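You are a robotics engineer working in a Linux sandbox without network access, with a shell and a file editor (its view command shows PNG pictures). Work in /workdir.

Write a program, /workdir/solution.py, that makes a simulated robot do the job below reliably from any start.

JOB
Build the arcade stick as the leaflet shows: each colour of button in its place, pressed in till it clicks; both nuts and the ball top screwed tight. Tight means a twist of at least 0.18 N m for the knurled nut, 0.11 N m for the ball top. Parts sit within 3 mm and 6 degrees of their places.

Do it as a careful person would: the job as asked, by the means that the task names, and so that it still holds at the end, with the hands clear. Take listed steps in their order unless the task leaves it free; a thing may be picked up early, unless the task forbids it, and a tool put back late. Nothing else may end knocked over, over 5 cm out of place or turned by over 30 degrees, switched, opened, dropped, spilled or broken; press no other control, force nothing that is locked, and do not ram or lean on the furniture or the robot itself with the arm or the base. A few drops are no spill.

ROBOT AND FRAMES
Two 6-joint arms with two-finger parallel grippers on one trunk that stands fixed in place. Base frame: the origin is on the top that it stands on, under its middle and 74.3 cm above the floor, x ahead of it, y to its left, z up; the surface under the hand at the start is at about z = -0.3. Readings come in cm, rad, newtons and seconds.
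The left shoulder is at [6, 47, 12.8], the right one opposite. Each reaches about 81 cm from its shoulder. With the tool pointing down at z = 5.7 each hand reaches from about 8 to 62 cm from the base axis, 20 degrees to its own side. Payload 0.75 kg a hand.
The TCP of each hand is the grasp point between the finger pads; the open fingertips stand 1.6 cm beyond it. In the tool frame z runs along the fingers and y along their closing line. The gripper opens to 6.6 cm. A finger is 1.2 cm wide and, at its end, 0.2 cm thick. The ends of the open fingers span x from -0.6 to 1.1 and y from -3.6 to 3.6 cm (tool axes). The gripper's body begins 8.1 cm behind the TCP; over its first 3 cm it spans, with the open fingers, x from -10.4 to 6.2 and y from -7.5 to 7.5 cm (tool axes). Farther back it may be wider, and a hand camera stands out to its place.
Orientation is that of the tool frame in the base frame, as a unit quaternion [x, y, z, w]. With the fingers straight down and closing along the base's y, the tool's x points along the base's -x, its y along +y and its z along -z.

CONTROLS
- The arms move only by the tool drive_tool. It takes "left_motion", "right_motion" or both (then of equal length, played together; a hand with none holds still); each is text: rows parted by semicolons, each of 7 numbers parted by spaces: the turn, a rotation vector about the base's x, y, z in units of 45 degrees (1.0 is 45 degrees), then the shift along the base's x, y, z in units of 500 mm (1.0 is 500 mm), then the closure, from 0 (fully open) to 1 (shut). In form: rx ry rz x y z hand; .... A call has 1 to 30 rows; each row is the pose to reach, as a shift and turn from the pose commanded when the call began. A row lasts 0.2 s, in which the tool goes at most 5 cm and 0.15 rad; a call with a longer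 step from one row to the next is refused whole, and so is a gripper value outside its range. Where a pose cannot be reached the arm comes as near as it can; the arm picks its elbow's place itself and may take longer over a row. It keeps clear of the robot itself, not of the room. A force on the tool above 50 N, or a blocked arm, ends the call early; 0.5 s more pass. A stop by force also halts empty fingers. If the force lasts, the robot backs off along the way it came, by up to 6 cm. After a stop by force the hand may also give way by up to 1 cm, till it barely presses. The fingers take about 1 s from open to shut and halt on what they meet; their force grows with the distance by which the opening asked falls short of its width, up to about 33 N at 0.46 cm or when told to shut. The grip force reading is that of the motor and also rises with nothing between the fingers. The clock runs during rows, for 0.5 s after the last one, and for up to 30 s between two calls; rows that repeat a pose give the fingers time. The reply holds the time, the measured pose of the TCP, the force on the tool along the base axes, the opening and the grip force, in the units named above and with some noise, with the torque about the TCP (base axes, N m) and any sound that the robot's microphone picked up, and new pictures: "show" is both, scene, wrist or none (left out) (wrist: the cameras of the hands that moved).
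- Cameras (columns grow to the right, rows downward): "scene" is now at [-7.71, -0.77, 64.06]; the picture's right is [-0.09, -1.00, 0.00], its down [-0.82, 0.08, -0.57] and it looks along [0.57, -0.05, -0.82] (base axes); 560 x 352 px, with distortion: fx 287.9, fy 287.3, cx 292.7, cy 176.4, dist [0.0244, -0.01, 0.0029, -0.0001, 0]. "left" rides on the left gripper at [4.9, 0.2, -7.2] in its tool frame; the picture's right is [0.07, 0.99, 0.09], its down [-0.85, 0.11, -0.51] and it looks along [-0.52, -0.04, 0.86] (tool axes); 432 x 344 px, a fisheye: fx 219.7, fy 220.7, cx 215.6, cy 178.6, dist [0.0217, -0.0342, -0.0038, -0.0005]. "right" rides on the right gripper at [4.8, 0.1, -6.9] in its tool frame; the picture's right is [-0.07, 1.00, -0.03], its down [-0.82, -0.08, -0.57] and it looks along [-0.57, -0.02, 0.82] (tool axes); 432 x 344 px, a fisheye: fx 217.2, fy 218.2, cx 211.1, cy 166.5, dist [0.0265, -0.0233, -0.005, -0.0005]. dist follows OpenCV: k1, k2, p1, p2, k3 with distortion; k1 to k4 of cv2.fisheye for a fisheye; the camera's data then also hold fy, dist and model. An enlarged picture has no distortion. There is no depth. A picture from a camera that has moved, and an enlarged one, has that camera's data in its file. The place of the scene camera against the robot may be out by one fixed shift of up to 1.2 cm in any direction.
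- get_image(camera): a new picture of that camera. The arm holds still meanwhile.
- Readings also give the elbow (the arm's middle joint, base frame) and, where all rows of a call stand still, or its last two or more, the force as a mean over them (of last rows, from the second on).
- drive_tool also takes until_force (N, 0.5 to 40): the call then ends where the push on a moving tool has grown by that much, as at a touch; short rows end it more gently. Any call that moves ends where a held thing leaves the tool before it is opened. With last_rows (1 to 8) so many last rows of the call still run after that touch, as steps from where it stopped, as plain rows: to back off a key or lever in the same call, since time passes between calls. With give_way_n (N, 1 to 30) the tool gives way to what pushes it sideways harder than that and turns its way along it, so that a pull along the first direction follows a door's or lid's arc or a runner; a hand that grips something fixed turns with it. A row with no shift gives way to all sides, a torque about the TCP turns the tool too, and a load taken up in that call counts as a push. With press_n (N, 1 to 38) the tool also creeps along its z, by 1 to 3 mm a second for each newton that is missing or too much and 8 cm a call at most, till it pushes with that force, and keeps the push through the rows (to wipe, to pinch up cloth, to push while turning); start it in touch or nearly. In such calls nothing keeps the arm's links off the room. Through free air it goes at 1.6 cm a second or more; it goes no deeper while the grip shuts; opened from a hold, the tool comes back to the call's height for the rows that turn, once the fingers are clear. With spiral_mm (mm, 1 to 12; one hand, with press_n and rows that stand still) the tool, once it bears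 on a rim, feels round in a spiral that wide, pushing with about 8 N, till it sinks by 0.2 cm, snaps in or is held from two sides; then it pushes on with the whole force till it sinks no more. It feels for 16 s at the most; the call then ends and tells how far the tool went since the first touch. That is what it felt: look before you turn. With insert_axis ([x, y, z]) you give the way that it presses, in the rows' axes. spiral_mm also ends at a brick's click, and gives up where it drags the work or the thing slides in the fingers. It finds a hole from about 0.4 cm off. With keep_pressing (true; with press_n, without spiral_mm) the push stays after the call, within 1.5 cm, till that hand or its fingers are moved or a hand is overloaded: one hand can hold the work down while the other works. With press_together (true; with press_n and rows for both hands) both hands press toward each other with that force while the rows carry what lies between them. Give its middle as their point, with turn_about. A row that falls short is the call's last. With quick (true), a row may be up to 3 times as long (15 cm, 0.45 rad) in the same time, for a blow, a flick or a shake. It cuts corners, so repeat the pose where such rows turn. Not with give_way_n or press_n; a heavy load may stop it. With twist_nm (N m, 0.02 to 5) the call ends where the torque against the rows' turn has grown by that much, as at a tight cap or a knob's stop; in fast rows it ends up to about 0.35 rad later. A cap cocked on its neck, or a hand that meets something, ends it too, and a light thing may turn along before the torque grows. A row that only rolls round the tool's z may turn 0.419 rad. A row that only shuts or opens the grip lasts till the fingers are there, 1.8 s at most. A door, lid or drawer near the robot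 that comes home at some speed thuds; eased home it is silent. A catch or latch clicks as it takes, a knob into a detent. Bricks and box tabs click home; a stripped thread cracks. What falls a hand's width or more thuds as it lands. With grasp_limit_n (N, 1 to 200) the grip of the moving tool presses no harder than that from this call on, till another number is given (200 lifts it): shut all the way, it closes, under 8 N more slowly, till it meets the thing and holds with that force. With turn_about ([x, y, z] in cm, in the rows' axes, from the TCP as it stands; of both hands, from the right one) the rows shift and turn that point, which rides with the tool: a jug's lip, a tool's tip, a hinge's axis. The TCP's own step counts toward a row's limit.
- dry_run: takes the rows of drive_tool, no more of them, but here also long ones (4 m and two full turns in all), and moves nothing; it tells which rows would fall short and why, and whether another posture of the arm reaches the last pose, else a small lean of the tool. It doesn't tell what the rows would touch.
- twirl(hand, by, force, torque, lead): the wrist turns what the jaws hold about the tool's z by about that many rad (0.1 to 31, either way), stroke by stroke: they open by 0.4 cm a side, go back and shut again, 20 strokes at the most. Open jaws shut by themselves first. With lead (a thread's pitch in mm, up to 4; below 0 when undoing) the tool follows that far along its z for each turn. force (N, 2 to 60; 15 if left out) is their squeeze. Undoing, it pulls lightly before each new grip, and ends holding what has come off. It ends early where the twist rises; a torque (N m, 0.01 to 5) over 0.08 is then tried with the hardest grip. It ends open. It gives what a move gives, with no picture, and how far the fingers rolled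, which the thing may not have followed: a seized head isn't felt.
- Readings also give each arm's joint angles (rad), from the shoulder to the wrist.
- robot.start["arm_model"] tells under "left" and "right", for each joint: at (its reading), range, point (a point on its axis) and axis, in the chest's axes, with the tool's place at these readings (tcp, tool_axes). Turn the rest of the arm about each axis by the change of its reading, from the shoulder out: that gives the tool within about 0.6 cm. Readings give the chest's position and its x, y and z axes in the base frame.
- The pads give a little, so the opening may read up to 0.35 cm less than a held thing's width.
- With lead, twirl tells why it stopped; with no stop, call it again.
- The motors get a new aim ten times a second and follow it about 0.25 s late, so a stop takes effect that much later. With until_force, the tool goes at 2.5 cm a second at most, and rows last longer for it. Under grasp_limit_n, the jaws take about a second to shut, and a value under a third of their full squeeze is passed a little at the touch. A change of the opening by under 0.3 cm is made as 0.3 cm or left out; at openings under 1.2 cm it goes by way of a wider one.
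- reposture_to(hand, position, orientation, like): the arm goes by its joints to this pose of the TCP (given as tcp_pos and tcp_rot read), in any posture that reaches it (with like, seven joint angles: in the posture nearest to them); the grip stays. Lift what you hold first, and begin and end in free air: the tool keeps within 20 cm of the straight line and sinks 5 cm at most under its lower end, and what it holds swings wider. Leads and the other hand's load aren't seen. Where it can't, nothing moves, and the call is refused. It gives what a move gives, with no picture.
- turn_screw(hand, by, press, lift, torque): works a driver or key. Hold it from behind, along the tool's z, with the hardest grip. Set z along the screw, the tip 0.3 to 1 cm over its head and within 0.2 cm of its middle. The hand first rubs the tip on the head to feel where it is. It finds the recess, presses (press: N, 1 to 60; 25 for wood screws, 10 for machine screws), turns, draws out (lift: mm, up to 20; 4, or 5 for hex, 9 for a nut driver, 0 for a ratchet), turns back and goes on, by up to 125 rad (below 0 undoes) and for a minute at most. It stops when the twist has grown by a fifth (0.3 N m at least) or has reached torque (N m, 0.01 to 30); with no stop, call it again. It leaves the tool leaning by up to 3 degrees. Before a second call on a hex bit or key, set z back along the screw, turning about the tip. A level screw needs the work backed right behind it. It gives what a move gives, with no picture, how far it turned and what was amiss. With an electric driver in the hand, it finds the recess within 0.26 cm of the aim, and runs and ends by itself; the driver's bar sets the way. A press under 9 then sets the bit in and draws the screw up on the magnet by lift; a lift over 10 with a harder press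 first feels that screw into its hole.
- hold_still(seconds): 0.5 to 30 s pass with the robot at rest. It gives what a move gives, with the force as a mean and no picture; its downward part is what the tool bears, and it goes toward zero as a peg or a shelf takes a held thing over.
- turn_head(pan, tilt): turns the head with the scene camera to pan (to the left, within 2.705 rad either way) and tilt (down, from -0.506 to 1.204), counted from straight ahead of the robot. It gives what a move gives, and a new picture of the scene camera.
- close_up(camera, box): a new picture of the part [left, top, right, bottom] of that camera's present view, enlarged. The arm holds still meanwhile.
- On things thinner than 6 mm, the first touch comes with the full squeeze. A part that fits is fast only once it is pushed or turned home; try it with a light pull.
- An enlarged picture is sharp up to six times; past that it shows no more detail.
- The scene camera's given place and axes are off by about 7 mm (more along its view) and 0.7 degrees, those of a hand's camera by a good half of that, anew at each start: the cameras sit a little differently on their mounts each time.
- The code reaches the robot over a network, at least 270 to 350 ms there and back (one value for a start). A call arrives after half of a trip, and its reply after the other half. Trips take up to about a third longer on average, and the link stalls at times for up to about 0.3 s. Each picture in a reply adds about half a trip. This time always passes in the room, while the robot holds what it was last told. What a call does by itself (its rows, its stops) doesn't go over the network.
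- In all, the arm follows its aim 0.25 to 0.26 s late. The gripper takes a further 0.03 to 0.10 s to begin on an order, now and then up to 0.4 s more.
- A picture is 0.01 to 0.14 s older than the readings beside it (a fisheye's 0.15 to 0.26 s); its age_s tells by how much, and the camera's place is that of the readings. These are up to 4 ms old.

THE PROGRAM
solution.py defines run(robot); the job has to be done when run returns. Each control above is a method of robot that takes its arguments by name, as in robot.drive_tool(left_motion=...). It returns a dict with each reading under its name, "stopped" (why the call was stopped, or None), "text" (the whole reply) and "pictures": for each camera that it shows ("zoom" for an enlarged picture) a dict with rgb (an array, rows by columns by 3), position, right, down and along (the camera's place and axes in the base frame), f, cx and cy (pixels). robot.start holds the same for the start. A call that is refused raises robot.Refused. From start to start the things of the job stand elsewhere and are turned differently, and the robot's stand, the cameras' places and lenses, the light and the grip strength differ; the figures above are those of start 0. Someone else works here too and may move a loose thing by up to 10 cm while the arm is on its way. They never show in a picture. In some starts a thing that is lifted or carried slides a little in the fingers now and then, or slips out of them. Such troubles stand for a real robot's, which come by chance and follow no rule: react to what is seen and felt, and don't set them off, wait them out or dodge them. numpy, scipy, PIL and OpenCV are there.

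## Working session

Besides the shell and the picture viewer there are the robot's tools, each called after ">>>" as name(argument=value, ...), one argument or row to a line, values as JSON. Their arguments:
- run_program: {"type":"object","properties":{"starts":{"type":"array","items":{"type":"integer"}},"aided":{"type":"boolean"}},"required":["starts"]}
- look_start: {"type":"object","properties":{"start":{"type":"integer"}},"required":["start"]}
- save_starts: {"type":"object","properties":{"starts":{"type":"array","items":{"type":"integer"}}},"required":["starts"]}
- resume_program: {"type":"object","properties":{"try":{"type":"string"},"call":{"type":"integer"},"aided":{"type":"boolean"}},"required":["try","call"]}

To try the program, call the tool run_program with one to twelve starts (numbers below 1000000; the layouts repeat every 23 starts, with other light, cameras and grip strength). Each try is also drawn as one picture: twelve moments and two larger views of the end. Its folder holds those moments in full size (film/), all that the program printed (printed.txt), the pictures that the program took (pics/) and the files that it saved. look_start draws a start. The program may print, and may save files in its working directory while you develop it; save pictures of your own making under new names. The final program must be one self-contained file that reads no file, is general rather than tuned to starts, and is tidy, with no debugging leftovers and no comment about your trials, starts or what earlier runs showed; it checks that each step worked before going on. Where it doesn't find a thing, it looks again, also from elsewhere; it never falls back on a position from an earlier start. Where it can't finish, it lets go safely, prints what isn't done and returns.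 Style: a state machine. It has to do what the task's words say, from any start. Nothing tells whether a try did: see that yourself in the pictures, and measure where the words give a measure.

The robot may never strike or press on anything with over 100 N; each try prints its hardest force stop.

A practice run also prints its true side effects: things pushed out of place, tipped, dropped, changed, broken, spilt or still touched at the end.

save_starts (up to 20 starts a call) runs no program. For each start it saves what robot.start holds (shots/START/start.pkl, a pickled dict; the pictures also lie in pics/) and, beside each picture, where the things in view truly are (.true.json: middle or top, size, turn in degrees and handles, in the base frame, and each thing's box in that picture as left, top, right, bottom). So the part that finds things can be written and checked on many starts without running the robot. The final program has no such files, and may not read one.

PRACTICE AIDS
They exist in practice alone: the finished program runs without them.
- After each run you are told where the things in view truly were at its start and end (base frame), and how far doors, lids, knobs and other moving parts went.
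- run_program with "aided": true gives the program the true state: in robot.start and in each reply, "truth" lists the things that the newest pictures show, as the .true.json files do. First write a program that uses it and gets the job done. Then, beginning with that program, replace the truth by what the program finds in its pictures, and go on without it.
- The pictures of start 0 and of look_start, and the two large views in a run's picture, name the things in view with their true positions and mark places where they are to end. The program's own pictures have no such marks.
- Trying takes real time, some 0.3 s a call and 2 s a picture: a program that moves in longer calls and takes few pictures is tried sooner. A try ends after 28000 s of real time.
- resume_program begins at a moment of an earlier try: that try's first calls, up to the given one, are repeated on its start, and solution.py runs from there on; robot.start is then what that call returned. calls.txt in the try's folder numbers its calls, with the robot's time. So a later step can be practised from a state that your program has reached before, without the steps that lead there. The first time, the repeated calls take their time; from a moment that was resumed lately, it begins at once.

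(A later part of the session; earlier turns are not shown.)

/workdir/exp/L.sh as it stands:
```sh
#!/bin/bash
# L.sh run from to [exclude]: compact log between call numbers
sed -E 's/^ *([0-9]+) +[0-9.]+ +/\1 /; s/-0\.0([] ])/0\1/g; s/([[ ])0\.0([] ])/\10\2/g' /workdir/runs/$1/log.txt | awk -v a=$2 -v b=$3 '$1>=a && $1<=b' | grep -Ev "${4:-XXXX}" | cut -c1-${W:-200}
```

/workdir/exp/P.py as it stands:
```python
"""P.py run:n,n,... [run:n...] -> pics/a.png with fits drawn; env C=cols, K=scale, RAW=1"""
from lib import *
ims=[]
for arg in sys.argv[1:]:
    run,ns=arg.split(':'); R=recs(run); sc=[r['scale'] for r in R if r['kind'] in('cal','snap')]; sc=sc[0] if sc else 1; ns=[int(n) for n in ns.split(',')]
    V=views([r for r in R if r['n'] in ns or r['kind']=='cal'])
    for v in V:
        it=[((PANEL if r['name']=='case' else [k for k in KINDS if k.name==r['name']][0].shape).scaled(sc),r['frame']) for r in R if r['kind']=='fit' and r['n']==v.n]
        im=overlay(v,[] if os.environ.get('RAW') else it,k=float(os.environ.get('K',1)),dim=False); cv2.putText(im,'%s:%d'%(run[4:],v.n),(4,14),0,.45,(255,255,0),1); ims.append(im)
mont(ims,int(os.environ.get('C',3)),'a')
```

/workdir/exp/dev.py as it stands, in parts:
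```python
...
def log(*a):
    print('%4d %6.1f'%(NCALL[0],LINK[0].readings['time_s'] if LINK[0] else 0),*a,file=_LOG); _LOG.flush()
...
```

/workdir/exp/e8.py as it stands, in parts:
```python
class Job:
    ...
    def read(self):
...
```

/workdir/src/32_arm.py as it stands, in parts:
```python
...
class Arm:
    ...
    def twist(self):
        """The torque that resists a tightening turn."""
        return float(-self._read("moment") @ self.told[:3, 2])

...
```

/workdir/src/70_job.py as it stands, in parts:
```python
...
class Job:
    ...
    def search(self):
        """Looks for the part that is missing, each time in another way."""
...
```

>>> run_program(
  starts=[115,117,118,119,123,124,126,128,129,131,132,133],
  aided=true,
)

```text
start 115: the program ran to its end; ended at 2781 s after 1327 calls; force stops 0; side effects: none; picture: runs/038_start115/film.png
truly, at the start (base frame, cm): arcade stick case middle [33.0, -11.4, 3.3], turned 178.0 degrees; joystick unit middle [25.7, 34.2, 4.0], turned -159.0 degrees; square gate middle [17.8, 10.7, 0.1], turned -98.0 degrees; mounting plate middle [35.2, 20.1, 1.6], turned -62.0 degrees; dust washer middle [35.7, 10.5, 1.3], turned -62.0 degrees; shaft sleeve middle [48.9, 27.8, 1.2], turned 97.0 degrees; knurled nut middle [14.0, 33.0, 0.4], turned 166.0 degrees; knurled nut middle [21.7, 26.2, 0.4], turned 93.0 degrees; ball top middle [34.1, 33.2, 1.4], turned -11.0 degrees; large arcade button middle [20.6, -33.4, 1.2], turned -169.0 degrees; large arcade button middle [50.8, -51.8, 1.2], turned -83.0 degrees; large arcade button middle [56.8, -35.6, 1.2], turned -115.0 degrees; large arcade button middle [25.0, -45.9, 1.2], turned 73.0 degrees; large arcade button middle [48.3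, -27.9, 1.2], turned -122.0 degrees; large arcade button middle [36.5, -55.4, 1.2], turned 50.0 degrees; large arcade button middle [40.8, -45.0, 1.2], turned -12.0 degrees
truly, at the end (base frame, cm): arcade stick case middle [32.7, -11.5, 3.3], turned 177.0 degrees; joystick unit middle [43.2, -11.3, 5.9], turned -95.0 degrees; square gate middle [43.2, -11.3, 4.6], turned -94.0 degrees; mounting plate middle [43.2, -11.3, 5.4], turned 177.0 degrees; dust washer middle [43.2, -11.4, 5.8], turned -61.0 degrees; shaft sleeve middle [43.2, -11.4, 7.5], turned 9.0 degrees; knurled nut middle [43.5, -5.9, 6.3], turned 11.0 degrees; knurled nut middle [42.9, -16.7, 6.3], turned -22.0 degrees; ball top middle [43.2, -11.3, 10.9], turned -125.0 degrees; large arcade button middle [20.4, -7.2, 4.6], turned -163.0 degrees; large arcade button middle [29.7, -13.5, 4.6], turned -25.0 degrees; large arcade button middle [24.9, -13.2, 4.6], turned -91.0 degrees; large arcade button middle [29.9, -8.6, 4.6], turned 126.0 degrees; large arcade button middle [34.8, -7.6, 4.6], turned -72.0 degrees; large arcade button middle [20.1, -12.1, 4.6], turned 85.0 degrees; large arcade button middle [25.1, -8.3, 4.6], turned -66.0 degrees
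The arcade stick is built.

start 117: the program ran to its end; ended at 1882 s after 1001 calls; force stops 0; side effects: none; picture: runs/038_start117/film.png
truly, at the start (base frame, cm): arcade stick case middle [37.7, 5.8, 3.2], turned -94.0 degrees; joystick unit middle [24.0, 35.3, 3.9], turned -94.0 degrees; square gate middle [26.2, 43.5, 0.2], turned -117.0 degrees; mounting plate middle [48.2, 38.0, 1.6], turned -87.0 degrees; dust washer middle [44.6, 29.6, 1.3], turned -87.0 degrees; shaft sleeve middle [57.1, 44.0, 1.3], turned -51.0 degrees; knurled nut middle [51.8, 57.7, 0.5], turned 177.0 degrees; knurled nut middle [34.1, 39.3, 0.5], turned 120.0 degrees; ball top middle [20.8, 25.1, 1.4], turned -38.0 degrees; large arcade button middle [39.4, -24.2, 1.2], turned -84.0 degrees; large arcade button middle [13.7, 2.0, 1.2], turned 5.0 degrees; large arcade button middle [33.1, -34.5, 1.2], turned -164.0 degrees; large arcade button middle [31.8, -23.3, 1.2], turned 30.0 degrees; large arcade button middle [33.8, -16.4, 1.2], turned -23.0 degrees; large arcade button middle [19.5, 10.8, 1.2], turned 80.0 degrees; large arcade button middle [58.4, -26.4, 1.2], turned -3.0 degrees
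truly, at the end (base frame, cm): arcade stick case middle [37.6, 5.8, 3.2], turned -94.0 degrees; joystick unit middle [37.5, 15.7, 5.7], turned -95.0 degrees; square gate middle [37.5, 15.8, 4.5], turned -94.0 degrees; mounting plate middle [37.6, 15.6, 5.2], turned -94.0 degrees; dust washer middle [37.5, 15.7, 5.6], turned -88.0 degrees; shaft sleeve middle [37.5, 15.7, 7.2], turned -94.0 degrees; knurled nut middle [42.7, 15.3, 6.1], turned -8.0 degrees; knurled nut middle [32.4, 16.1, 6.1], turned -44.0 degrees; ball top middle [37.5, 15.7, 10.4], turned -146.0 degrees; large arcade button middle [33.3, -5.9, 4.4], turned -83.0 degrees; large arcade button middle [39.4, 2.9, 4.4], turned 30.0 degrees; large arcade button middle [39.1, -1.7, 4.4], turned -135.0 degrees; large arcade button middle [38.0, -6.2, 4.4], turned 41.0 degrees; large arcade button middle [33.9, 7.8, 4.4], turned -29.0 degrees; large arcade button middle [34.7, 3.2, 4.4], turned 94.0 degrees; large arcade button middle [34.4, -1.4, 4.4], turned 9.0 degrees
The arcade stick is built.

start 118: the program ran to its end; ended at 2308 s after 1130 calls; force stops 0; side effects: none; picture: runs/038_start118/film.png
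truly, at the start (base frame, cm): arcade stick case middle [40.0, 5.9, 3.2], turned -83.0 degrees; joystick unit middle [25.3, 5.3, 3.8], turned -1.0 degrees; square gate middle [16.8, 1.1, 0.0], turned -145.0 degrees; mounting plate middle [37.2, 41.9, 1.5], turned -73.0 degrees; dust washer middle [33.4, 32.8, 1.2], turned 111.0 degrees; shaft sleeve middle [24.6, 31.7, 1.2], turned 56.0 degrees; knurled nut middle [34.4, 53.4, 0.3], turned -112.0 degrees; knurled nut middle [53.0, 41.8, 0.3], turned 101.0 degrees; ball top middle [52.9, -19.3, 1.3], turned 149.0 degrees; large arcade button middle [24.5, -23.2, 1.1], turned 161.0 degrees; large arcade button middle [24.1, 24.0, 1.1], turned 177.0 degrees; large arcade button middle [37.9, -26.1, 1.1], turned 128.0 degrees; large arcade button middle [36.2, -17.8, 1.1], turned 55.0 degrees; large arcade button middle [28.2, -13.2, 1.1], turned -116.0 degrees; large arcade button middle [59.1, -19.3, 1.1], turned 161.0 degrees; large arcade button middle [9.1, -18.2, 1.1], turned 118.0 degrees
truly, at the end (base frame, cm): arcade stick case middle [39.7, 6.0, 3.2], turned -83.0 degrees; joystick unit middle [37.7, 16.0, 5.7], turned -85.0 degrees; square gate middle [37.7, 16.0, 4.4], turned -175.0 degrees; mounting plate middle [37.6, 15.9, 5.2], turned -83.0 degrees; dust washer middle [37.7, 16.0, 5.6], turned 124.0 degrees; shaft sleeve middle [37.7, 16.0, 7.2], turned 52.0 degrees; knurled nut middle [32.5, 15.4, 6.1], turned -173.0 degrees; knurled nut middle [42.9, 16.6, 6.1], turned 72.0 degrees; ball top middle [37.7, 16.0, 10.5], turned -128.0 degrees; large arcade button middle [37.6, -6.5, 4.4], turned 161.0 degrees; large arcade button middle [42.1, 3.5, 4.4], turned 178.0 degrees; large arcade button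 middle [42.6, -1.2, 4.4], turned 148.0 degrees; large arcade button middle [42.4, -5.9, 4.4], turned 59.0 degrees; large arcade button middle [35.6, 7.4, 4.4], turned -131.0 degrees; large arcade button middle [37.3, 2.9, 4.4], turned -166.0 degrees; large arcade button middle [37.9, -1.7, 4.4], turned 88.0 degrees
INSERT: the knurled nut catches on its way in
The arcade stick is built.

start 119: the program ran to its end; ended at 2233 s after 1137 calls; force stops 0; side effects: none; picture: runs/038_start119/film.png
truly, at the start (base frame, cm): arcade stick case middle [26.3, 2.5, 3.1], turned 0.0 degrees; joystick unit middle [1.5, 9.4, 3.7], turned 64.0 degrees; square gate middle [39.6, 35.6, 0.2], turned 92.0 degrees; mounting plate middle [30.5, 28.6, 1.6], turned 85.0 degrees; dust washer middle [25.1, 22.1, 1.3], turned -114.0 degrees; shaft sleeve middle [16.7, 15.2, 1.3], turned 54.0 degrees; knurled nut middle [7.7, 23.2, 0.5], turned -78.0 degrees; knurled nut middle [44.6, 18.9, 0.5], turned 15.0 degrees; ball top middle [29.5, 39.6, 1.4], turned -138.0 degrees; large arcade button middle [46.6, -48.6, 1.2], turned -141.0 degrees; large arcade button middle [2.4, -22.8, 1.2], turned -162.0 degrees; large arcade button middle [41.1, -19.8, 1.2], turned 85.0 degrees; large arcade button middle [24.2, -48.2, 1.2], turned 144.0 degrees; large arcade button middle [14.1, -22.9, 1.2], turned -117.0 degrees; large arcade button middle [20.4, -22.4, 1.2], turned -137.0 degrees; large arcade button middle [29.5, -22.3, 1.2], turned -102.0 degrees
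truly, at the end (base frame, cm): arcade stick case middle [26.3, 2.5, 3.1], turned 0.0 degrees; square gate middle [17.0, 1.8, 4.3], turned -2.0 degrees; mounting plate middle [17.0, 1.9, 4.9], turned 0.0 degrees; dust washer middle [17.0, 1.8, 5.3], turned -146.0 degrees; shaft sleeve middle [17.0, 1.8, 6.8], turned 48.0 degrees; knurled nut middle [17.0, 6.6, 5.8], turned 45.0 degrees; knurled nut middle [17.0, -3.0, 5.8], turned 83.0 degrees; ball top middle [17.0, 1.8, 9.9], turned -66.0 degrees; large arcade button middle [24.7, 3.3, 4.3], turned -67.0 degrees; large arcade button middle [28.9, 4.3, 4.3], turned 144.0 degrees; large arcade button middle [33.2, 4.3, 4.3], turned 63.0 degrees; large arcade button middle [28.9, 0.0, 4.3], turned -167.0 degrees; large arcade button middle [24.6, -1.1, 4.3], turned -120.0 degrees; large arcade button middle [37.5, 3.6, 4.3], turned 177.0 degrees; large arcade button middle [33.2, 0.0, 4.3], turned -113.0 degrees; large arcade button middle [37.5, -0.8, 4.3], turned 168.0 degrees
The arcade stick is built.

start 123: the program ran to its end; ended at 2029 s after 1088 calls; force stops 0; side effects: none; picture: runs/038_start123/film.png
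truly, at the start (base frame, cm): arcade stick case middle [39.0, -6.8, 2.8], turned -95.0 degrees; joystick unit middle [17.4, 17.4, 3.5], turned -179.0 degrees; square gate middle [8.9, 24.1, -0.4], turned 51.0 degrees; mounting plate middle [39.4, 25.4, 1.1], turned -63.0 degrees; dust washer middle [39.6, 15.8, 0.8], turned -63.0 degrees; shaft sleeve middle [26.4, 37.4, 0.7], turned -157.0 degrees; knurled nut middle [26.0, 18.7, -0.1], turned 114.0 degrees; knurled nut middle [48.5, 36.3, -0.1], turned 80.0 degrees; ball top middle [23.8, 42.5, 0.9], turned -43.0 degrees; large arcade button middle [26.4, -36.0, 0.7], turned -98.0 degrees; large arcade button middle [45.6, -37.0, 0.7], turned -10.0 degrees; large arcade button middle [54.1, -44.4, 0.7], turned 128.0 degrees; large arcade button middle [35.1, -32.5, 0.7], turned -126.0 degrees; large arcade button middle [11.7, -0.9, 0.7], turned 86.0 degrees; large arcade button middle [23.9, -5.3, 0.7], turned -124.0 degrees; large arcade button middle [63.0, -29.2, 0.7], turned 177.0 degrees
truly, at the end (base frame, cm): arcade stick case middle [38.8, -6.7, 2.8], turned -94.0 degrees; joystick unit middle [38.7, 3.7, 5.4], turned 174.0 degrees; square gate middle [38.8, 3.7, 4.1], turned -5.0 degrees; mounting plate middle [38.6, 3.6, 4.8], turned 86.0 degrees; dust washer middle [38.7, 3.7, 5.3], turned -53.0 degrees; shaft sleeve middle [38.7, 3.7, 7.0], turned -122.0 degrees; knurled nut middle [33.3, 4.1, 5.8], turned -56.0 degrees; knurled nut middle [44.1, 3.3, 5.8], turned -107.0 degrees; ball top middle [38.7, 3.7, 10.3], turned 103.0 degrees; large arcade button middle [39.8, -4.9, 4.1], turned -76.0 degrees; large arcade button middle [40.6, -9.8, 4.1], turned 44.0 degrees; large arcade button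 middle [40.3, -14.5, 4.1], turned 168.0 degrees; large arcade button middle [39.1, -19.2, 4.1], turned -112.0 degrees; large arcade button middle [34.9, -4.6, 4.1], turned 37.0 degrees; large arcade button middle [35.8, -9.4, 4.1], turned -118.0 degrees; large arcade button middle [35.4, -14.2, 4.1], turned -153.0 degrees
The arcade stick is built.

start 124: the program ran to its end; ended at 2283 s after 1207 calls; force stops 0; side effects: none; picture: runs/038_start124/film.png
truly, at the start (base frame, cm): arcade stick case middle [32.5, -11.4, 2.7], turned -88.0 degrees; joystick unit middle [20.1, 31.9, 3.4], turned -5.0 degrees; square gate middle [15.7, 9.0, -0.4], turned 123.0 degrees; mounting plate middle [37.1, 20.1, 1.1], turned 55.0 degrees; dust washer middle [32.6, 11.5, 0.7], turned -71.0 degrees; shaft sleeve middle [38.1, 33.8, 0.7], turned 45.0 degrees; knurled nut middle [7.6, 31.2, -0.1], turned -173.0 degrees; knurled nut middle [16.7, -0.5, -0.1], turned 21.0 degrees; ball top middle [13.6, -30.3, 0.8], turned -26.0 degrees; large arcade button middle [48.4, -39.4, 0.7], turned 5.0 degrees; large arcade button middle [15.8, -15.5, 0.7], turned 141.0 degrees; large arcade button middle [30.5, 33.3, 0.7], turned -131.0 degrees; large arcade button middle [19.7, -47.5, 0.7], turned -13.0 degrees; large arcade button middle [29.8, -54.2, 0.7], turned 166.0 degrees; large arcade button middle [19.8, -35.1, 0.7], turned -43.0 degrees; large arcade button middle [37.9, -37.7, 0.7], turned -81.0 degrees
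truly, at the end (base frame, cm): arcade stick case middle [32.2, -11.8, 2.7], turned -88.0 degrees; joystick unit middle [31.0, -1.6, 5.3], turned -89.0 degrees; mounting plate middle [31.1, -1.7, 4.7], turned 92.0 degrees; dust washer middle [31.0, -1.6, 5.1], turned -59.0 degrees; shaft sleeve middle [31.0, -1.7, 6.8], turned 10.0 degrees; knurled nut middle [25.7, -1.8, 5.7], turned -93.0 degrees; knurled nut middle [36.3, -1.4, 5.7], turned 42.0 degrees; ball top middle [31.0, -1.6, 10.2], turned -2.0 degrees; large arcade button middle [32.9, -10.0, 4.0], turned 45.0 degrees; large arcade button middle [29.7, -19.5, 4.0], turned 118.0 degrees; large arcade button middle [28.1, -10.1, 4.0], turned -144.0 degrees; large arcade button middle [29.5, -14.8, 4.0], turned 43.0 degrees; large arcade button middle [34.5, -19.3, 4.0], turned -110.0 degrees; large arcade button middle [33.9, -24.1, 4.0], turned -21.0 degrees; large arcade button middle [34.3, -14.6, 4.0], turned -27.0 degrees; large arcade button middle [29.1, -24.2, 4.0], turned 163.0 degrees
INSERT: the knurled nut catches on its way in
INSERT: the shaft sleeve catches on its way in
The arcade stick is built.

start 126: the program ran to its end; ended at 2343 s after 1170 calls; force stops 0; side effects: none; picture: runs/038_start126/film.png
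truly, at the start (base frame, cm): arcade stick case middle [33.8, -7.4, 2.7], turned -91.0 degrees; joystick unit middle [23.2, 18.5, 3.4], turned -25.0 degrees; square gate middle [38.7, 46.0, -0.3], turned 84.0 degrees; mounting plate middle [38.7, 24.8, 1.1], turned -88.0 degrees; dust washer middle [35.1, 16.6, 0.9], turned -88.0 degrees; shaft sleeve middle [47.2, 9.2, 0.8], turned 16.0 degrees; knurled nut middle [13.1, 33.9, 0.0], turned -124.0 degrees; knurled nut middle [10.4, 28.4, 0.0], turned 100.0 degrees; ball top middle [11.2, 21.6, 0.9], turned 44.0 degrees; large arcade button middle [20.4, -25.4, 0.8], turned -70.0 degrees; large arcade button middle [39.2, -40.5, 0.8], turned -26.0 degrees; large arcade button middle [45.9, -36.9, 0.8], turned -41.0 degrees; large arcade button middle [35.4, -50.1, 0.8], turned -122.0 degrees; large arcade button middle [29.8, -42.0, 0.8], turned 76.0 degrees; large arcade button middle [20.6, -42.0, 0.8], turned -153.0 degrees; large arcade button middle [13.8, 3.0, 0.8], turned -175.0 degrees
truly, at the end (base frame, cm): arcade stick case middle [33.7, -7.2, 2.7], turned -91.0 degrees; joystick unit middle [33.1, 2.5, 5.1], turned -92.0 degrees; square gate middle [33.1, 2.5, 4.0], turned -2.0 degrees; mounting plate middle [33.0, 2.4, 4.6], turned 89.0 degrees; dust washer middle [33.1, 2.5, 5.0], turned -75.0 degrees; shaft sleeve middle [33.1, 2.5, 6.6], turned -46.0 degrees; knurled nut middle [28.0, 2.6, 5.5], turned 90.0 degrees; knurled nut middle [38.1, 2.4, 5.5], turned -90.0 degrees; ball top middle [33.1, 2.5, 9.8], turned -138.0 degrees; large arcade button middle [30.1, -18.7, 3.9], turned -76.0 degrees; large arcade button middle [35.6, -9.9, 3.9], turned 37.0 degrees; large arcade button middle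 [35.5, -14.4, 3.9], turned -8.0 degrees; large arcade button middle [34.6, -18.8, 3.9], turned -73.0 degrees; large arcade button middle [29.9, -5.4, 3.9], turned 100.0 degrees; large arcade button middle [31.0, -9.8, 3.9], turned -26.0 degrees; large arcade button middle [30.9, -14.3, 3.9], turned 154.0 degrees
SCREW: a move was stopped: stopped in row 6 (left hand): the held thing left the tool; the commanded pose is now the measured one
INSERT: the ball top catches on its way in
The arcade stick is built.

start 128: the program ran to its end; ended at 2521 s after 1215 calls; force stops 0; side effects: none; picture: runs/038_start128/film.png
truly, at the start (base frame, cm): arcade stick case middle [34.3, 9.4, 3.0], turned -101.0 degrees; joystick unit middle [13.1, 14.9, 3.7], turned 25.0 degrees; square gate middle [32.8, 53.7, -0.2], turned 151.0 degrees; mounting plate middle [42.9, 39.5, 1.3], turned -101.0 degrees; dust washer middle [37.2, 31.8, 1.0], turned -101.0 degrees; shaft sleeve middle [41.8, 47.9, 0.9], turned 103.0 degrees; knurled nut middle [14.8, 27.8, 0.1], turned 175.0 degrees; knurled nut middle [31.3, 43.0, 0.1], turned 110.0 degrees; ball top middle [24.5, 52.3, 1.0], turned -178.0 degrees; large arcade button middle [25.8, -19.3, 0.9], turned 153.0 degrees; large arcade button middle [32.5, -20.2, 0.9], turned 26.0 degrees; large arcade button middle [7.4, -14.7, 0.9], turned 36.0 degrees; large arcade button middle [15.0, 5.2, 0.9], turned 52.0 degrees; large arcade button middle [14.3, -1.9, 0.9], turned -78.0 degrees; large arcade button middle [25.1, -11.1, 0.9], turned -85.0 degrees; large arcade button middle [46.7, -16.3, 0.9], turned 100.0 degrees
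truly, at the end (base frame, cm): arcade stick case middle [33.9, 9.8, 3.0], turned -102.0 degrees; joystick unit middle [35.3, 20.2, 5.5], turned 76.0 degrees; square gate middle [35.3, 20.2, 4.3], turned 167.0 degrees; mounting plate middle [35.3, 20.2, 5.0], turned -102.0 degrees; dust washer middle [35.3, 20.2, 5.4], turned -95.0 degrees; shaft sleeve middle [35.3, 20.2, 7.1], turned 60.0 degrees; knurled nut middle [30.0, 21.3, 6.0], turned 18.0 degrees; knurled nut middle [40.6, 19.0, 6.0], turned -96.0 degrees; ball top middle [35.3, 20.2, 10.5], turned -58.0 degrees; large arcade button middle [27.7, -1.6, 4.3], turned 139.0 degrees; large arcade button middle [29.5, 2.9, 4.3], turned 20.0 degrees; large arcade button middle [30.3, 12.5, 4.3], turned 67.0 degrees; large arcade button middle [30.5, 7.6, 4.3], turned -50.0 degrees; large arcade button middle [34.3, 1.8, 4.3], turned -79.0 degrees; large arcade button middle [32.5, -2.7, 4.3], turned -91.0 degrees; large arcade button middle [35.3, 6.5, 4.3], turned 122.0 degrees
APPROACH: the white large button is not where it was
APPROACH: the white large button is not where it was
The arcade stick is built.

start 129: the program ran to its end; ended at 2175 s after 1060 calls; force stops 0; side effects: none; picture: runs/038_start129/film.png
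truly, at the start (base frame, cm): arcade stick case middle [33.3, -2.9, 3.1], turned -91.0 degrees; joystick unit middle [18.0, 20.8, 3.7], turned -133.0 degrees; square gate middle [21.5, 41.5, 0.1], turned -77.0 degrees; mounting plate middle [37.4, 27.6, 1.5], turned -90.0 degrees; dust washer middle [33.6, 19.5, 1.2], turned -90.0 degrees; shaft sleeve middle [47.9, 7.1, 1.2], turned -169.0 degrees; knurled nut middle [50.4, 32.4, 0.4], turned 85.0 degrees; knurled nut middle [32.7, 46.0, 0.4], turned -87.0 degrees; ball top middle [9.7, 29.0, 1.3], turned 39.0 degrees; large arcade button middle [18.2, -3.2, 1.2], turned 157.0 degrees; large arcade button middle [32.7, -31.6, 1.2], turned -97.0 degrees; large arcade button middle [42.6, -50.0, 1.2], turned 15.0 degrees; large arcade button middle [43.3, -32.1, 1.2], turned 150.0 degrees; large arcade button middle [15.3, 11.8, 1.2], turned 67.0 degrees; large arcade button middle [9.4, -25.0, 1.2], turned 54.0 degrees; large arcade button middle [12.0, -17.2, 1.2], turned -86.0 degrees
truly, at the end (base frame, cm): arcade stick case middle [33.2, -2.2, 3.1], turned -91.0 degrees; joystick unit middle [32.6, 7.5, 5.5], turned 178.0 degrees; square gate middle [32.5, 7.6, 4.3], turned 179.0 degrees; mounting plate middle [32.6, 7.5, 5.0], turned -91.0 degrees; dust washer middle [32.5, 7.6, 5.4], turned -74.0 degrees; shaft sleeve middle [32.5, 7.5, 7.0], turned 175.0 degrees; knurled nut middle [37.6, 7.5, 5.9], turned 23.0 degrees; knurled nut middle [27.5, 7.6, 5.9], turned 178.0 degrees; ball top middle [32.6, 7.5, 10.1], turned 38.0 degrees; large arcade button middle [34.0, -0.5, 4.3], turned 140.0 degrees; large arcade button middle [35.1, -4.9, 4.3], turned -49.0 degrees; large arcade button middle [35.0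, -9.4, 4.3], turned 73.0 degrees; large arcade button middle [34.2, -13.9, 4.3], turned 178.0 degrees; large arcade button middle [29.4, -0.4, 4.3], turned 100.0 degrees; large arcade button middle [30.5, -4.9, 4.3], turned 122.0 degrees; large arcade button middle [30.5, -9.3, 4.3], turned -101.0 degrees
SCREW: a move was stopped: stopped in row 6 (left hand): the held thing left the tool; the commanded pose is now the measured one
The arcade stick is built.

start 131: the program ran to its end; ended at 2249 s after 1157 calls; force stops 0; side effects: none; picture: runs/038_start131/film.png
truly, at the start (base frame, cm): arcade stick case middle [33.4, 4.6, 2.9], turned -89.0 degrees; joystick unit middle [20.5, 41.5, 3.6], turned 58.0 degrees; square gate middle [16.9, 19.5, -0.5], turned -109.0 degrees; mounting plate middle [39.4, 35.7, 1.1], turned -105.0 degrees; dust washer middle [33.3, 28.5, 0.8], turned 95.0 degrees; shaft sleeve middle [16.2, 5.5, 0.7], turned -40.0 degrees; knurled nut middle [26.1, 49.8, -0.1], turned 121.0 degrees; knurled nut middle [11.5, 32.5, -0.1], turned 11.0 degrees; ball top middle [47.8, -1.1, 0.9], turned 25.0 degrees; large arcade button middle [13.0, -19.1, 0.7], turned -139.0 degrees; large arcade button middle [29.0, -26.0, 0.7], turned 31.0 degrees; large arcade button middle [38.1, -26.8, 0.7], turned -106.0 degrees; large arcade button middle [32.1, -35.8, 0.7], turned 149.0 degrees; large arcade button middle [48.9, -36.7, 0.7], turned 33.0 degrees; large arcade button middle [10.1, -26.8, 0.7], turned 157.0 degrees; large arcade button middle [48.7, 47.1, 0.7], turned 105.0 degrees
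truly, at the end (base frame, cm): arcade stick case middle [33.4, 4.7, 2.9], turned -89.0 degrees; joystick unit middle [32.3, 15.4, 5.5], turned 0.0 degrees; square gate middle [32.3, 15.4, 4.2], turned 179.0 degrees; mounting plate middle [32.3, 15.5, 4.9], turned -89.0 degrees; dust washer middle [32.3, 15.4, 5.4], turned 102.0 degrees; shaft sleeve middle [32.3, 15.4, 7.1], turned -13.0 degrees; knurled nut middle [37.9, 15.5, 6.0], turned -4.0 degrees; knurled nut middle [26.7, 15.3, 6.0], turned -25.0 degrees; ball top middle [32.3, 15.4, 10.6], turned 105.0 degrees; large arcade button middle [29.8, -8.2, 4.2], turned -178.0 degrees; large arcade button middle [30.6, -3.3, 4.2], turned 28.0 degrees; large arcade button middle [35.6, -3.2, 4.2], turned -81.0 degrees; large arcade button middle [34.9, -8.2, 4.2], turned -179.0 degrees; large arcade button middle [29.1, 6.5, 4.2], turned 65.0 degrees; large arcade button middle [30.5, 1.6, 4.2], turned -127.0 degrees; large arcade button middle [35.6, 1.7, 4.2], turned 48.0 degrees
The arcade stick is built.

start 132: the program ran to its end; ended at 2385 s after 1243 calls; force stops 0; side effects: none; picture: runs/038_start132/film.png
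truly, at the start (base frame, cm): arcade stick case middle [34.0, -3.1, 3.2], turned -89.0 degrees; joystick unit middle [16.3, 9.3, 3.8], turned 38.0 degrees; square gate middle [44.8, 38.6, 0.1], turned 45.0 degrees; mounting plate middle [29.7, 33.2, 1.5], turned -84.0 degrees; dust washer middle [26.5, 24.7, 1.2], turned -84.0 degrees; shaft sleeve middle [47.3, 22.4, 1.2], turned 13.0 degrees; knurled nut middle [17.4, 30.7, 0.4], turned -8.0 degrees; knurled nut middle [15.0, 17.3, 0.4], turned -144.0 degrees; ball top middle [7.8, 31.8, 1.3], turned -145.0 degrees; large arcade button middle [10.7, -21.0, 1.2], turned -65.0 degrees; large arcade button middle [15.7, -14.3, 1.2], turned 28.0 degrees; large arcade button middle [22.7, -32.1, 1.2], turned -103.0 degrees; large arcade button middle [18.8, -22.0, 1.2], turned -9.0 degrees; large arcade button middle [15.2, -2.5, 1.2], turned 10.0 degrees; large arcade button middle [36.8, -29.9, 1.2], turned 57.0 degrees; large arcade button middle [3.1, -31.1, 1.2], turned -100.0 degrees
truly, at the end (base frame, cm): arcade stick case middle [33.8, -3.0, 3.2], turned -88.0 degrees; joystick unit middle [32.8, 6.9, 5.6], turned 1.0 degrees; square gate middle [32.8, 6.8, 4.4], turned 1.0 degrees; mounting plate middle [32.8, 6.8, 5.1], turned -88.0 degrees; dust washer middle [32.8, 6.9, 5.5], turned -72.0 degrees; shaft sleeve middle [32.8, 6.9, 7.1], turned -15.0 degrees; knurled nut middle [27.6, 6.7, 6.0], turned -70.0 degrees; knurled nut middle [37.9, 7.0, 6.0], turned -171.0 degrees; ball top middle [32.8, 6.9, 10.3], turned -160.0 degrees; large arcade button middle [30.7, -15.0, 4.4], turned -100.0 degrees; large arcade button middle [35.9, -5.7, 4.4], turned 32.0 degrees; large arcade button middle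 [36.0, -10.3, 4.4], turned -94.0 degrees; large arcade button middle [31.2, -5.9, 4.4], turned -3.0 degrees; large arcade button middle [29.9, -1.3, 4.4], turned -27.0 degrees; large arcade button middle [35.3, -14.9, 4.4], turned 75.0 degrees; large arcade button middle [31.4, -10.4, 4.4], turned -146.0 degrees
INSERT: the dust washer catches on its way in
The arcade stick is built.

start 133: the program ran to its end; ended at 2680 s after 1333 calls; force stops 0; side effects: none; picture: runs/038_start133/film.png
truly, at the start (base frame, cm): arcade stick case middle [37.0, 3.7, 3.2], turned -77.0 degrees; joystick unit middle [18.3, 4.5, 3.8], turned -5.0 degrees; square gate middle [14.6, 30.0, 0.3], turned -177.0 degrees; mounting plate middle [35.2, 36.7, 1.7], turned -95.0 degrees; dust washer middle [30.8, 29.3, 1.4], turned -95.0 degrees; shaft sleeve middle [50.0, 46.8, 1.3], turned 40.0 degrees; knurled nut middle [19.4, 17.1, 0.6], turned -121.0 degrees; knurled nut middle [31.4, 46.3, 0.6], turned 137.0 degrees; ball top middle [49.2, 28.6, 1.5], turned 84.0 degrees; large arcade button middle [59.7, -27.5, 1.3], turned 81.0 degrees; large arcade button middle [65.8, -22.1, 1.3], turned -20.0 degrees; large arcade button middle [61.7, -14.9, 1.3], turned 118.0 degrees; large arcade button middle [32.9, -39.5, 1.3], turned 79.0 degrees; large arcade button middle [9.7, -32.2, 1.3], turned -157.0 degrees; large arcade button middle [8.2, -9.4, 1.3], turned -71.0 degrees; large arcade button middle [53.8, -14.3, 1.3], turned 90.0 degrees
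truly, at the end (base frame, cm): arcade stick case middle [36.0, 3.4, 3.2], turned -83.0 degrees; joystick unit middle [34.2, 12.6, 5.5], turned 6.0 degrees; square gate middle [34.2, 12.6, 4.4], turned -174.0 degrees; mounting plate middle [34.2, 12.7, 5.0], turned 97.0 degrees; dust washer middle [34.1, 12.6, 5.4], turned -104.0 degrees; shaft sleeve middle [34.1, 12.7, 6.9], turned -20.0 degrees; knurled nut middle [29.3, 12.0, 5.9], turned -88.0 degrees; knurled nut middle [39.0, 13.2, 5.9], turned 120.0 degrees; ball top middle [34.2, 12.6, 10.0], turned 95.0 degrees; large arcade button middle [34.1, -8.1, 4.3], turned 108.0 degrees; large arcade button middle [34.4, -3.8, 4.3], turned 6.0 degrees; large arcade button middle [32.2, 4.7, 4.3], turned 122.0 degrees; large arcade button middle [38.5, -7.6, 4.3], turned 130.0 degrees; large arcade button middle [38.7, -3.2, 4.3], turned 37.0 degrees; large arcade button middle [33.8, 0.5, 4.3], turned -48.0 degrees; large arcade button middle [38.2, 1.1, 4.3], turned 129.0 degrees
APPROACH: the green large button is not where it was
INSERT: the mounting plate catches on its way in
INSERT: the mounting plate catches on its way in
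INSERT: the mounting plate catches on its way in
INSERT: the mounting plate catches on its way in
INSERT: the mounting plate catches on its way in
The arcade stick is built.
```

```bash
cd /workdir; cat exp/g40.py | head -12; python3 exp/g40.py 038; n=$(grep "STEP mount" runs/038_start133/log.txt | head -1 | awk '{print $1}'); W=120 exp/L.sh 038_start133 $n $((n+75)) 'dry_run|settle|trim' | awk '/sink/{s=$0;next} {if(s)print s; s=""; print}' | head -48
```

```text
"""g40.py run: twist baselines and final twists"""
import sys,re,glob,numpy as np
for d in sorted(glob.glob('/workdir/runs/%s_*'%sys.argv[1])):
    out=[];F=[];B=[];seq=[];name=None
    def flush():
        if len(F)>20: out.append('%s f%d b%d end %s'%(name,100*np.median(F),100*np.median(B),' '.join(seq[-7:])))
    for l in open(d+'/log.txt'):
        if 'STEP' in l: flush();F=[];B=[];seq=[];name=l.split()[4][0]
        r=re.search(r'roll (\S+) got (\S+) (\w*) M (\S+)',l)
        if r:
            (F if float(r[1])>0 else B).append(float(r[4])); seq.append('%d'%round(100*float(r[4])) if float(r[1])>0 else '/')
    flush(); print(d[-2:],' | '.join(out))
15 n f5 b-1 end / 1 20 42 50 / 33 | n f6 b-3 end 9 31 29 43 37 / 46 | t f4 b-4 end / 7 11 50 64 / 50
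17 n f3 b-2 end 1 4 20 33 38 / 40 | n f3 b-3 end 2 18 27 34 32 / 29 | t f3 b-3 end 4 -1 1 56 67 / 54
18 n f5 b-2 end 6 4 20 37 51 / 47 | n f6 b-6 end 6 8 24 43 45 / 34 | t f4 b-3 end 5 14 71 74 / 21 78
19 n f5 b0 end 8 9 -16 5 22 12 4 | n f6 b-2 end 15 / 17 17 14 9 32 | t f3 b-1 end / 4 6 43 56 / 34
23 n f7 b-2 end 5 / 28 38 37 / 41 | n f5 b-2 end 0 2 22 47 42 / 42 | t f5 b-3 end 5 2 16 98 110 / 49
24 n f6 b-3 end 21 36 31 / 10 26 34 | n f7 b-2 end 15 31 39 / 17 22 32 | t f5 b-3 end -2 7 20 85 84 / 61
26 n f6 b-2 end 33 / 23 17 14 9 39 | n f6 b-2 end / 16 1 -3 8 19 13 | t f5 b-1 end / 8 22 53 47 / 52
28 n f4 b-3 end 37 42 / 23 13 16 34 | n f5 b-3 end / 31 25 38 46 / 44 | t f3 b-2 end 9 11 12 71 81 / 34
29 n f5 b-3 end 15 28 21 14 45 / 31 | n f5 b-1 end 14 29 37 / 15 29 41 | t f4 b-3 end 4 5 18 69 70 / 22
31 n f6 b-2 end -3 4 19 31 42 / 46 | n f5 b-3 end / 0 10 31 40 / 45 | t f4 b-5 end 5 5 12 63 108 / 43
32 n f6 b-1 end 11 26 34 32 / 20 33 | n f7 b-1 end 16 15 40 41 / 27 34 | t f4 b0 end 5 13 11 50 57 / 49
33 n f6 b-3 end 3 7 25 32 38 / 34 | n f6 b-1 end 7 9 23 34 34 / 37 | t f6 b-3 end 4 4 13 30 29 / 49
443 case 0.73 309 [0.1 0.1 0.3 -0.1 0 0.0]
443 CHECK -0.01 panel z 4.80 TRUE [-1.3 0.1] z [4.0, 4.7] tilt 0
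443 STEP mounting plate left cost 1.8 lean -0.00  r 31 45
445 hover 0.99 [1.5 7.3 -1.1 0.1 0 0.0]
450 held 0.94 [0 0.5 0.5 -0.1 0 0.1] open 5.34/5.42
452 held 0.52 [-3.3 1.1 2.6 -0.1 -0.4 0.5] open 5.34/5.42
452 case 1.00 81 [-0.7 -0.1 -0.1 0.1 -0.1 -0.1]
452 sight miss [-0.2 -2.4 -0.4] z 6.49 TRUE [-1.5 -0.9] z [9.8, 10.7] tilt 2
457 held 0.39 [0 0.0 0 0.1 0 -0.3] open 5.34/5.42
457 case 1.00 87 [0 -0.1 -0.1 0.1 -0.1 0]
457 sight miss [-0.7 1.0 0.3] z 2.68 TRUE [-1.5 -4.9] z [6.5, 7.0] tilt 0
467 sink 12 sway 2.0 miss [-1.8 2.1 -0.1] z 2.62 F 16
467 SETBACK insert the mounting plate catches on its way in
471 held 0.57 [0.4 0.4 1.4 0.4 3.2 -0.8] open 5.34/5.42
471 case 1.00 82 [0.1 0.1 0.1 0.1 0.1 0]
471 sight miss [-0.5 0.1 0.7] z 6.35 TRUE [-1.5 -3.9] z [9.5, 10.5] tilt 2
476 held 0.31 [0 -0.3 0 -0.1 0 0.2] open 5.34/5.42
476 case 1.00 86 [-0.1 0.1 -0.2 0 -0.1 0]
476 sight miss [0.4 1.0 0.1] z 2.83 TRUE [-2.5 -4.9] z [6.4, 7.1] tilt 3
486 sink 12 sway 2.0 miss [-2.4 0.5 0.1] z 2.75 F 16
486 SETBACK insert the mounting plate catches on its way in
490 held 0.35 [0.1 0.1 0.1 -0.1 0 0.2] open 5.34/5.42
490 case 0.99 102 [-0.1 0.3 0.1 0 0.1 0]
490 sight miss [0.2 -0.1 -0.1] z 6.14 TRUE [-1.5 -3.7] z [9.4, 10.4] tilt 3
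495 held 0.35 [-0.1 -0.2 0 -0.1 0 0.1] open 5.34/5.42
495 case 1.00 83 [0 -0.5 0.1 -0.1 -0.1 0]
495 sight miss [-1.0 0.1 -0.1] z 2.75 TRUE [-0.6 -3.7] z [6.4, 7.1] tilt 3
505 sink 12 sway 2.0 miss [-1.4 1.1 0] z 2.70 F 16
505 SETBACK insert the mounting plate catches on its way in
509 held 0.45 [0 0.3 0 0.1 0 -0.2] open 5.34/5.42
509 case 1.00 86 [0.5 0.5 -0.1 0.1 0.1 0]
509 sight miss [1.0 -0.5 0.9] z 6.26 TRUE [-2.5 -2.3] z [9.5, 10.6] tilt 3
514 held 0.40 [0 -0.2 0 -0.1 0 0.1] open 5.34/5.42
514 case 1.00 83 [0 -0.3 0.1 0 -0.1 0]
514 sight miss [-0.5 1.4 -0.1] z 2.69 TRUE [-1.5 -4.3] z [6.4, 7.1] tilt 3
```

```bash
cd /workdir; cat > exp/g77.py <<'EOF'
"""g77.py run k: the last strokes of the k-th screwed part: angle:twist(opening)"""
import sys,re
for a in sys.argv[1:]:
    run,k=a.split(':'); L=open('/workdir/runs/%s/log.txt'%run).read().split('STEP '); L=[p for p in L if p.count('roll')>20][int(k)]; seq=[]; w0=None
    for l in L.split('\n'):
        r=re.search(r'roll (\S+) got (\S+) (\w*) M (\S+) lead (\S+) at \[(.*)\] w (\S+)',l)
        if r:
            seq.append('\n/' if float(r[1])<0 else '%s:%d,%s'%(r[1][1:],round(100*float(r[4])),r[5])+('(%s)'%r[7] if w0 is None or abs(float(r[7])-w0)>.03 else '')+r[3]); w0=float(r[7])
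        elif 'SETBACK' in l or 'CHECK' in l: seq.append(l[12:40])
    print(a,' '.join(seq[-34:]))
EOF
python3 exp/g77.py 038_start119:0 038_start126:1 038_start119:1 038_start126:0; cd exp; python3 P.py 038_start133:450,452,457
```

```text
038_start119:0 .40:5,-2 .40:1,-5 .36:0,-2 
/ .41:3,4(2.20) .41:5,-2 .41:6,6 .38:5,3 .40:5,0 .40:5,3 .40:3,8 .41:6,11 .38:0,6 .41:3,10 .41:3,4 .30:-2,4 
/ .41:1,4(2.12) .41:1,-5 .41:7,5 .37:32,19 .06:28,19(2.16) .12:33,24 .05:7,7 .37:28,19(2.04) .11:12,7(1.88) 
/ .05:8,4(2.20) .05:9,8 .05:-16,-8(2.16) .05:5,0(2.12) .40:22,6(2.16) .19:12,4(2.08) .32:4,-6(1.80)
038_start126:1 .41:-1,7 .41:5,8 .04:4,4 
/ .41:1,8(2.21) .41:8,9 .37:3,5 .41:4,9 .41:0,5 .41:11,5 .33:9,9 .36:8,7 .37:12,9 .32:9,12 .35:8,12 .36:7,12 .22:5,10 
/ .41:5,11(2.21) .40:6,9 .39:5,8 .41:8,8 .36:7,3 .37:11,3 .33:17,18 .25:36,26 .04:34,29(2.24) 
/ .05:16,3(2.30) .05:1,1 .05:-3,-5 .05:8,2(2.21) .37:19,8 .23:13,9(1.47)
038_start119:1 .37:8,4 .36:9,4 .35:12,13 .31:5,5 .40:10,11 .33:7,9 .37:2,10 .41:6,14 .39:4,16 .41:7,11 .18:-2,12 
/ .41:3,9(2.20) .41:6,8 .39:4,6 .41:14,11 .29:19,22(2.12) .23:29,29 .10:35,29 
/ .05:11,14(2.20) .05:3,7(2.16) .05:7,11 .05:1,5(2.12) .41:24,27(2.20) .16:12,8(2.12) .31:20,16(2.04) .22:15,14(1.80) 
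/ .05:17,17(2.20) .05:17,17 .05:14,15 .05:9,19(2.16) .35:32,31(2.20)
038_start126:0 .36:8,5 .37:8,8 .36:8,8 .37:5,7 .40:2,7 .41:2,4 .30:1,2 
/ .41:6,8(2.30) .38:1,3 .41:2,10 .41:8,8 .37:4,3 .41:7,10 .37:3,6 .41:7,4 .37:7,10 .37:3,6 .41:3,7 .39:3,1 
/ .41:4,13(2.21) .41:6,13 .38:6,18 .38:4,20 .41:14,23 .29:29,38 .10:33,39 
/ .05:23,15(2.30) .05:17,18 .05:14,15 .05:9,9 .35:39,24(2.21)
```

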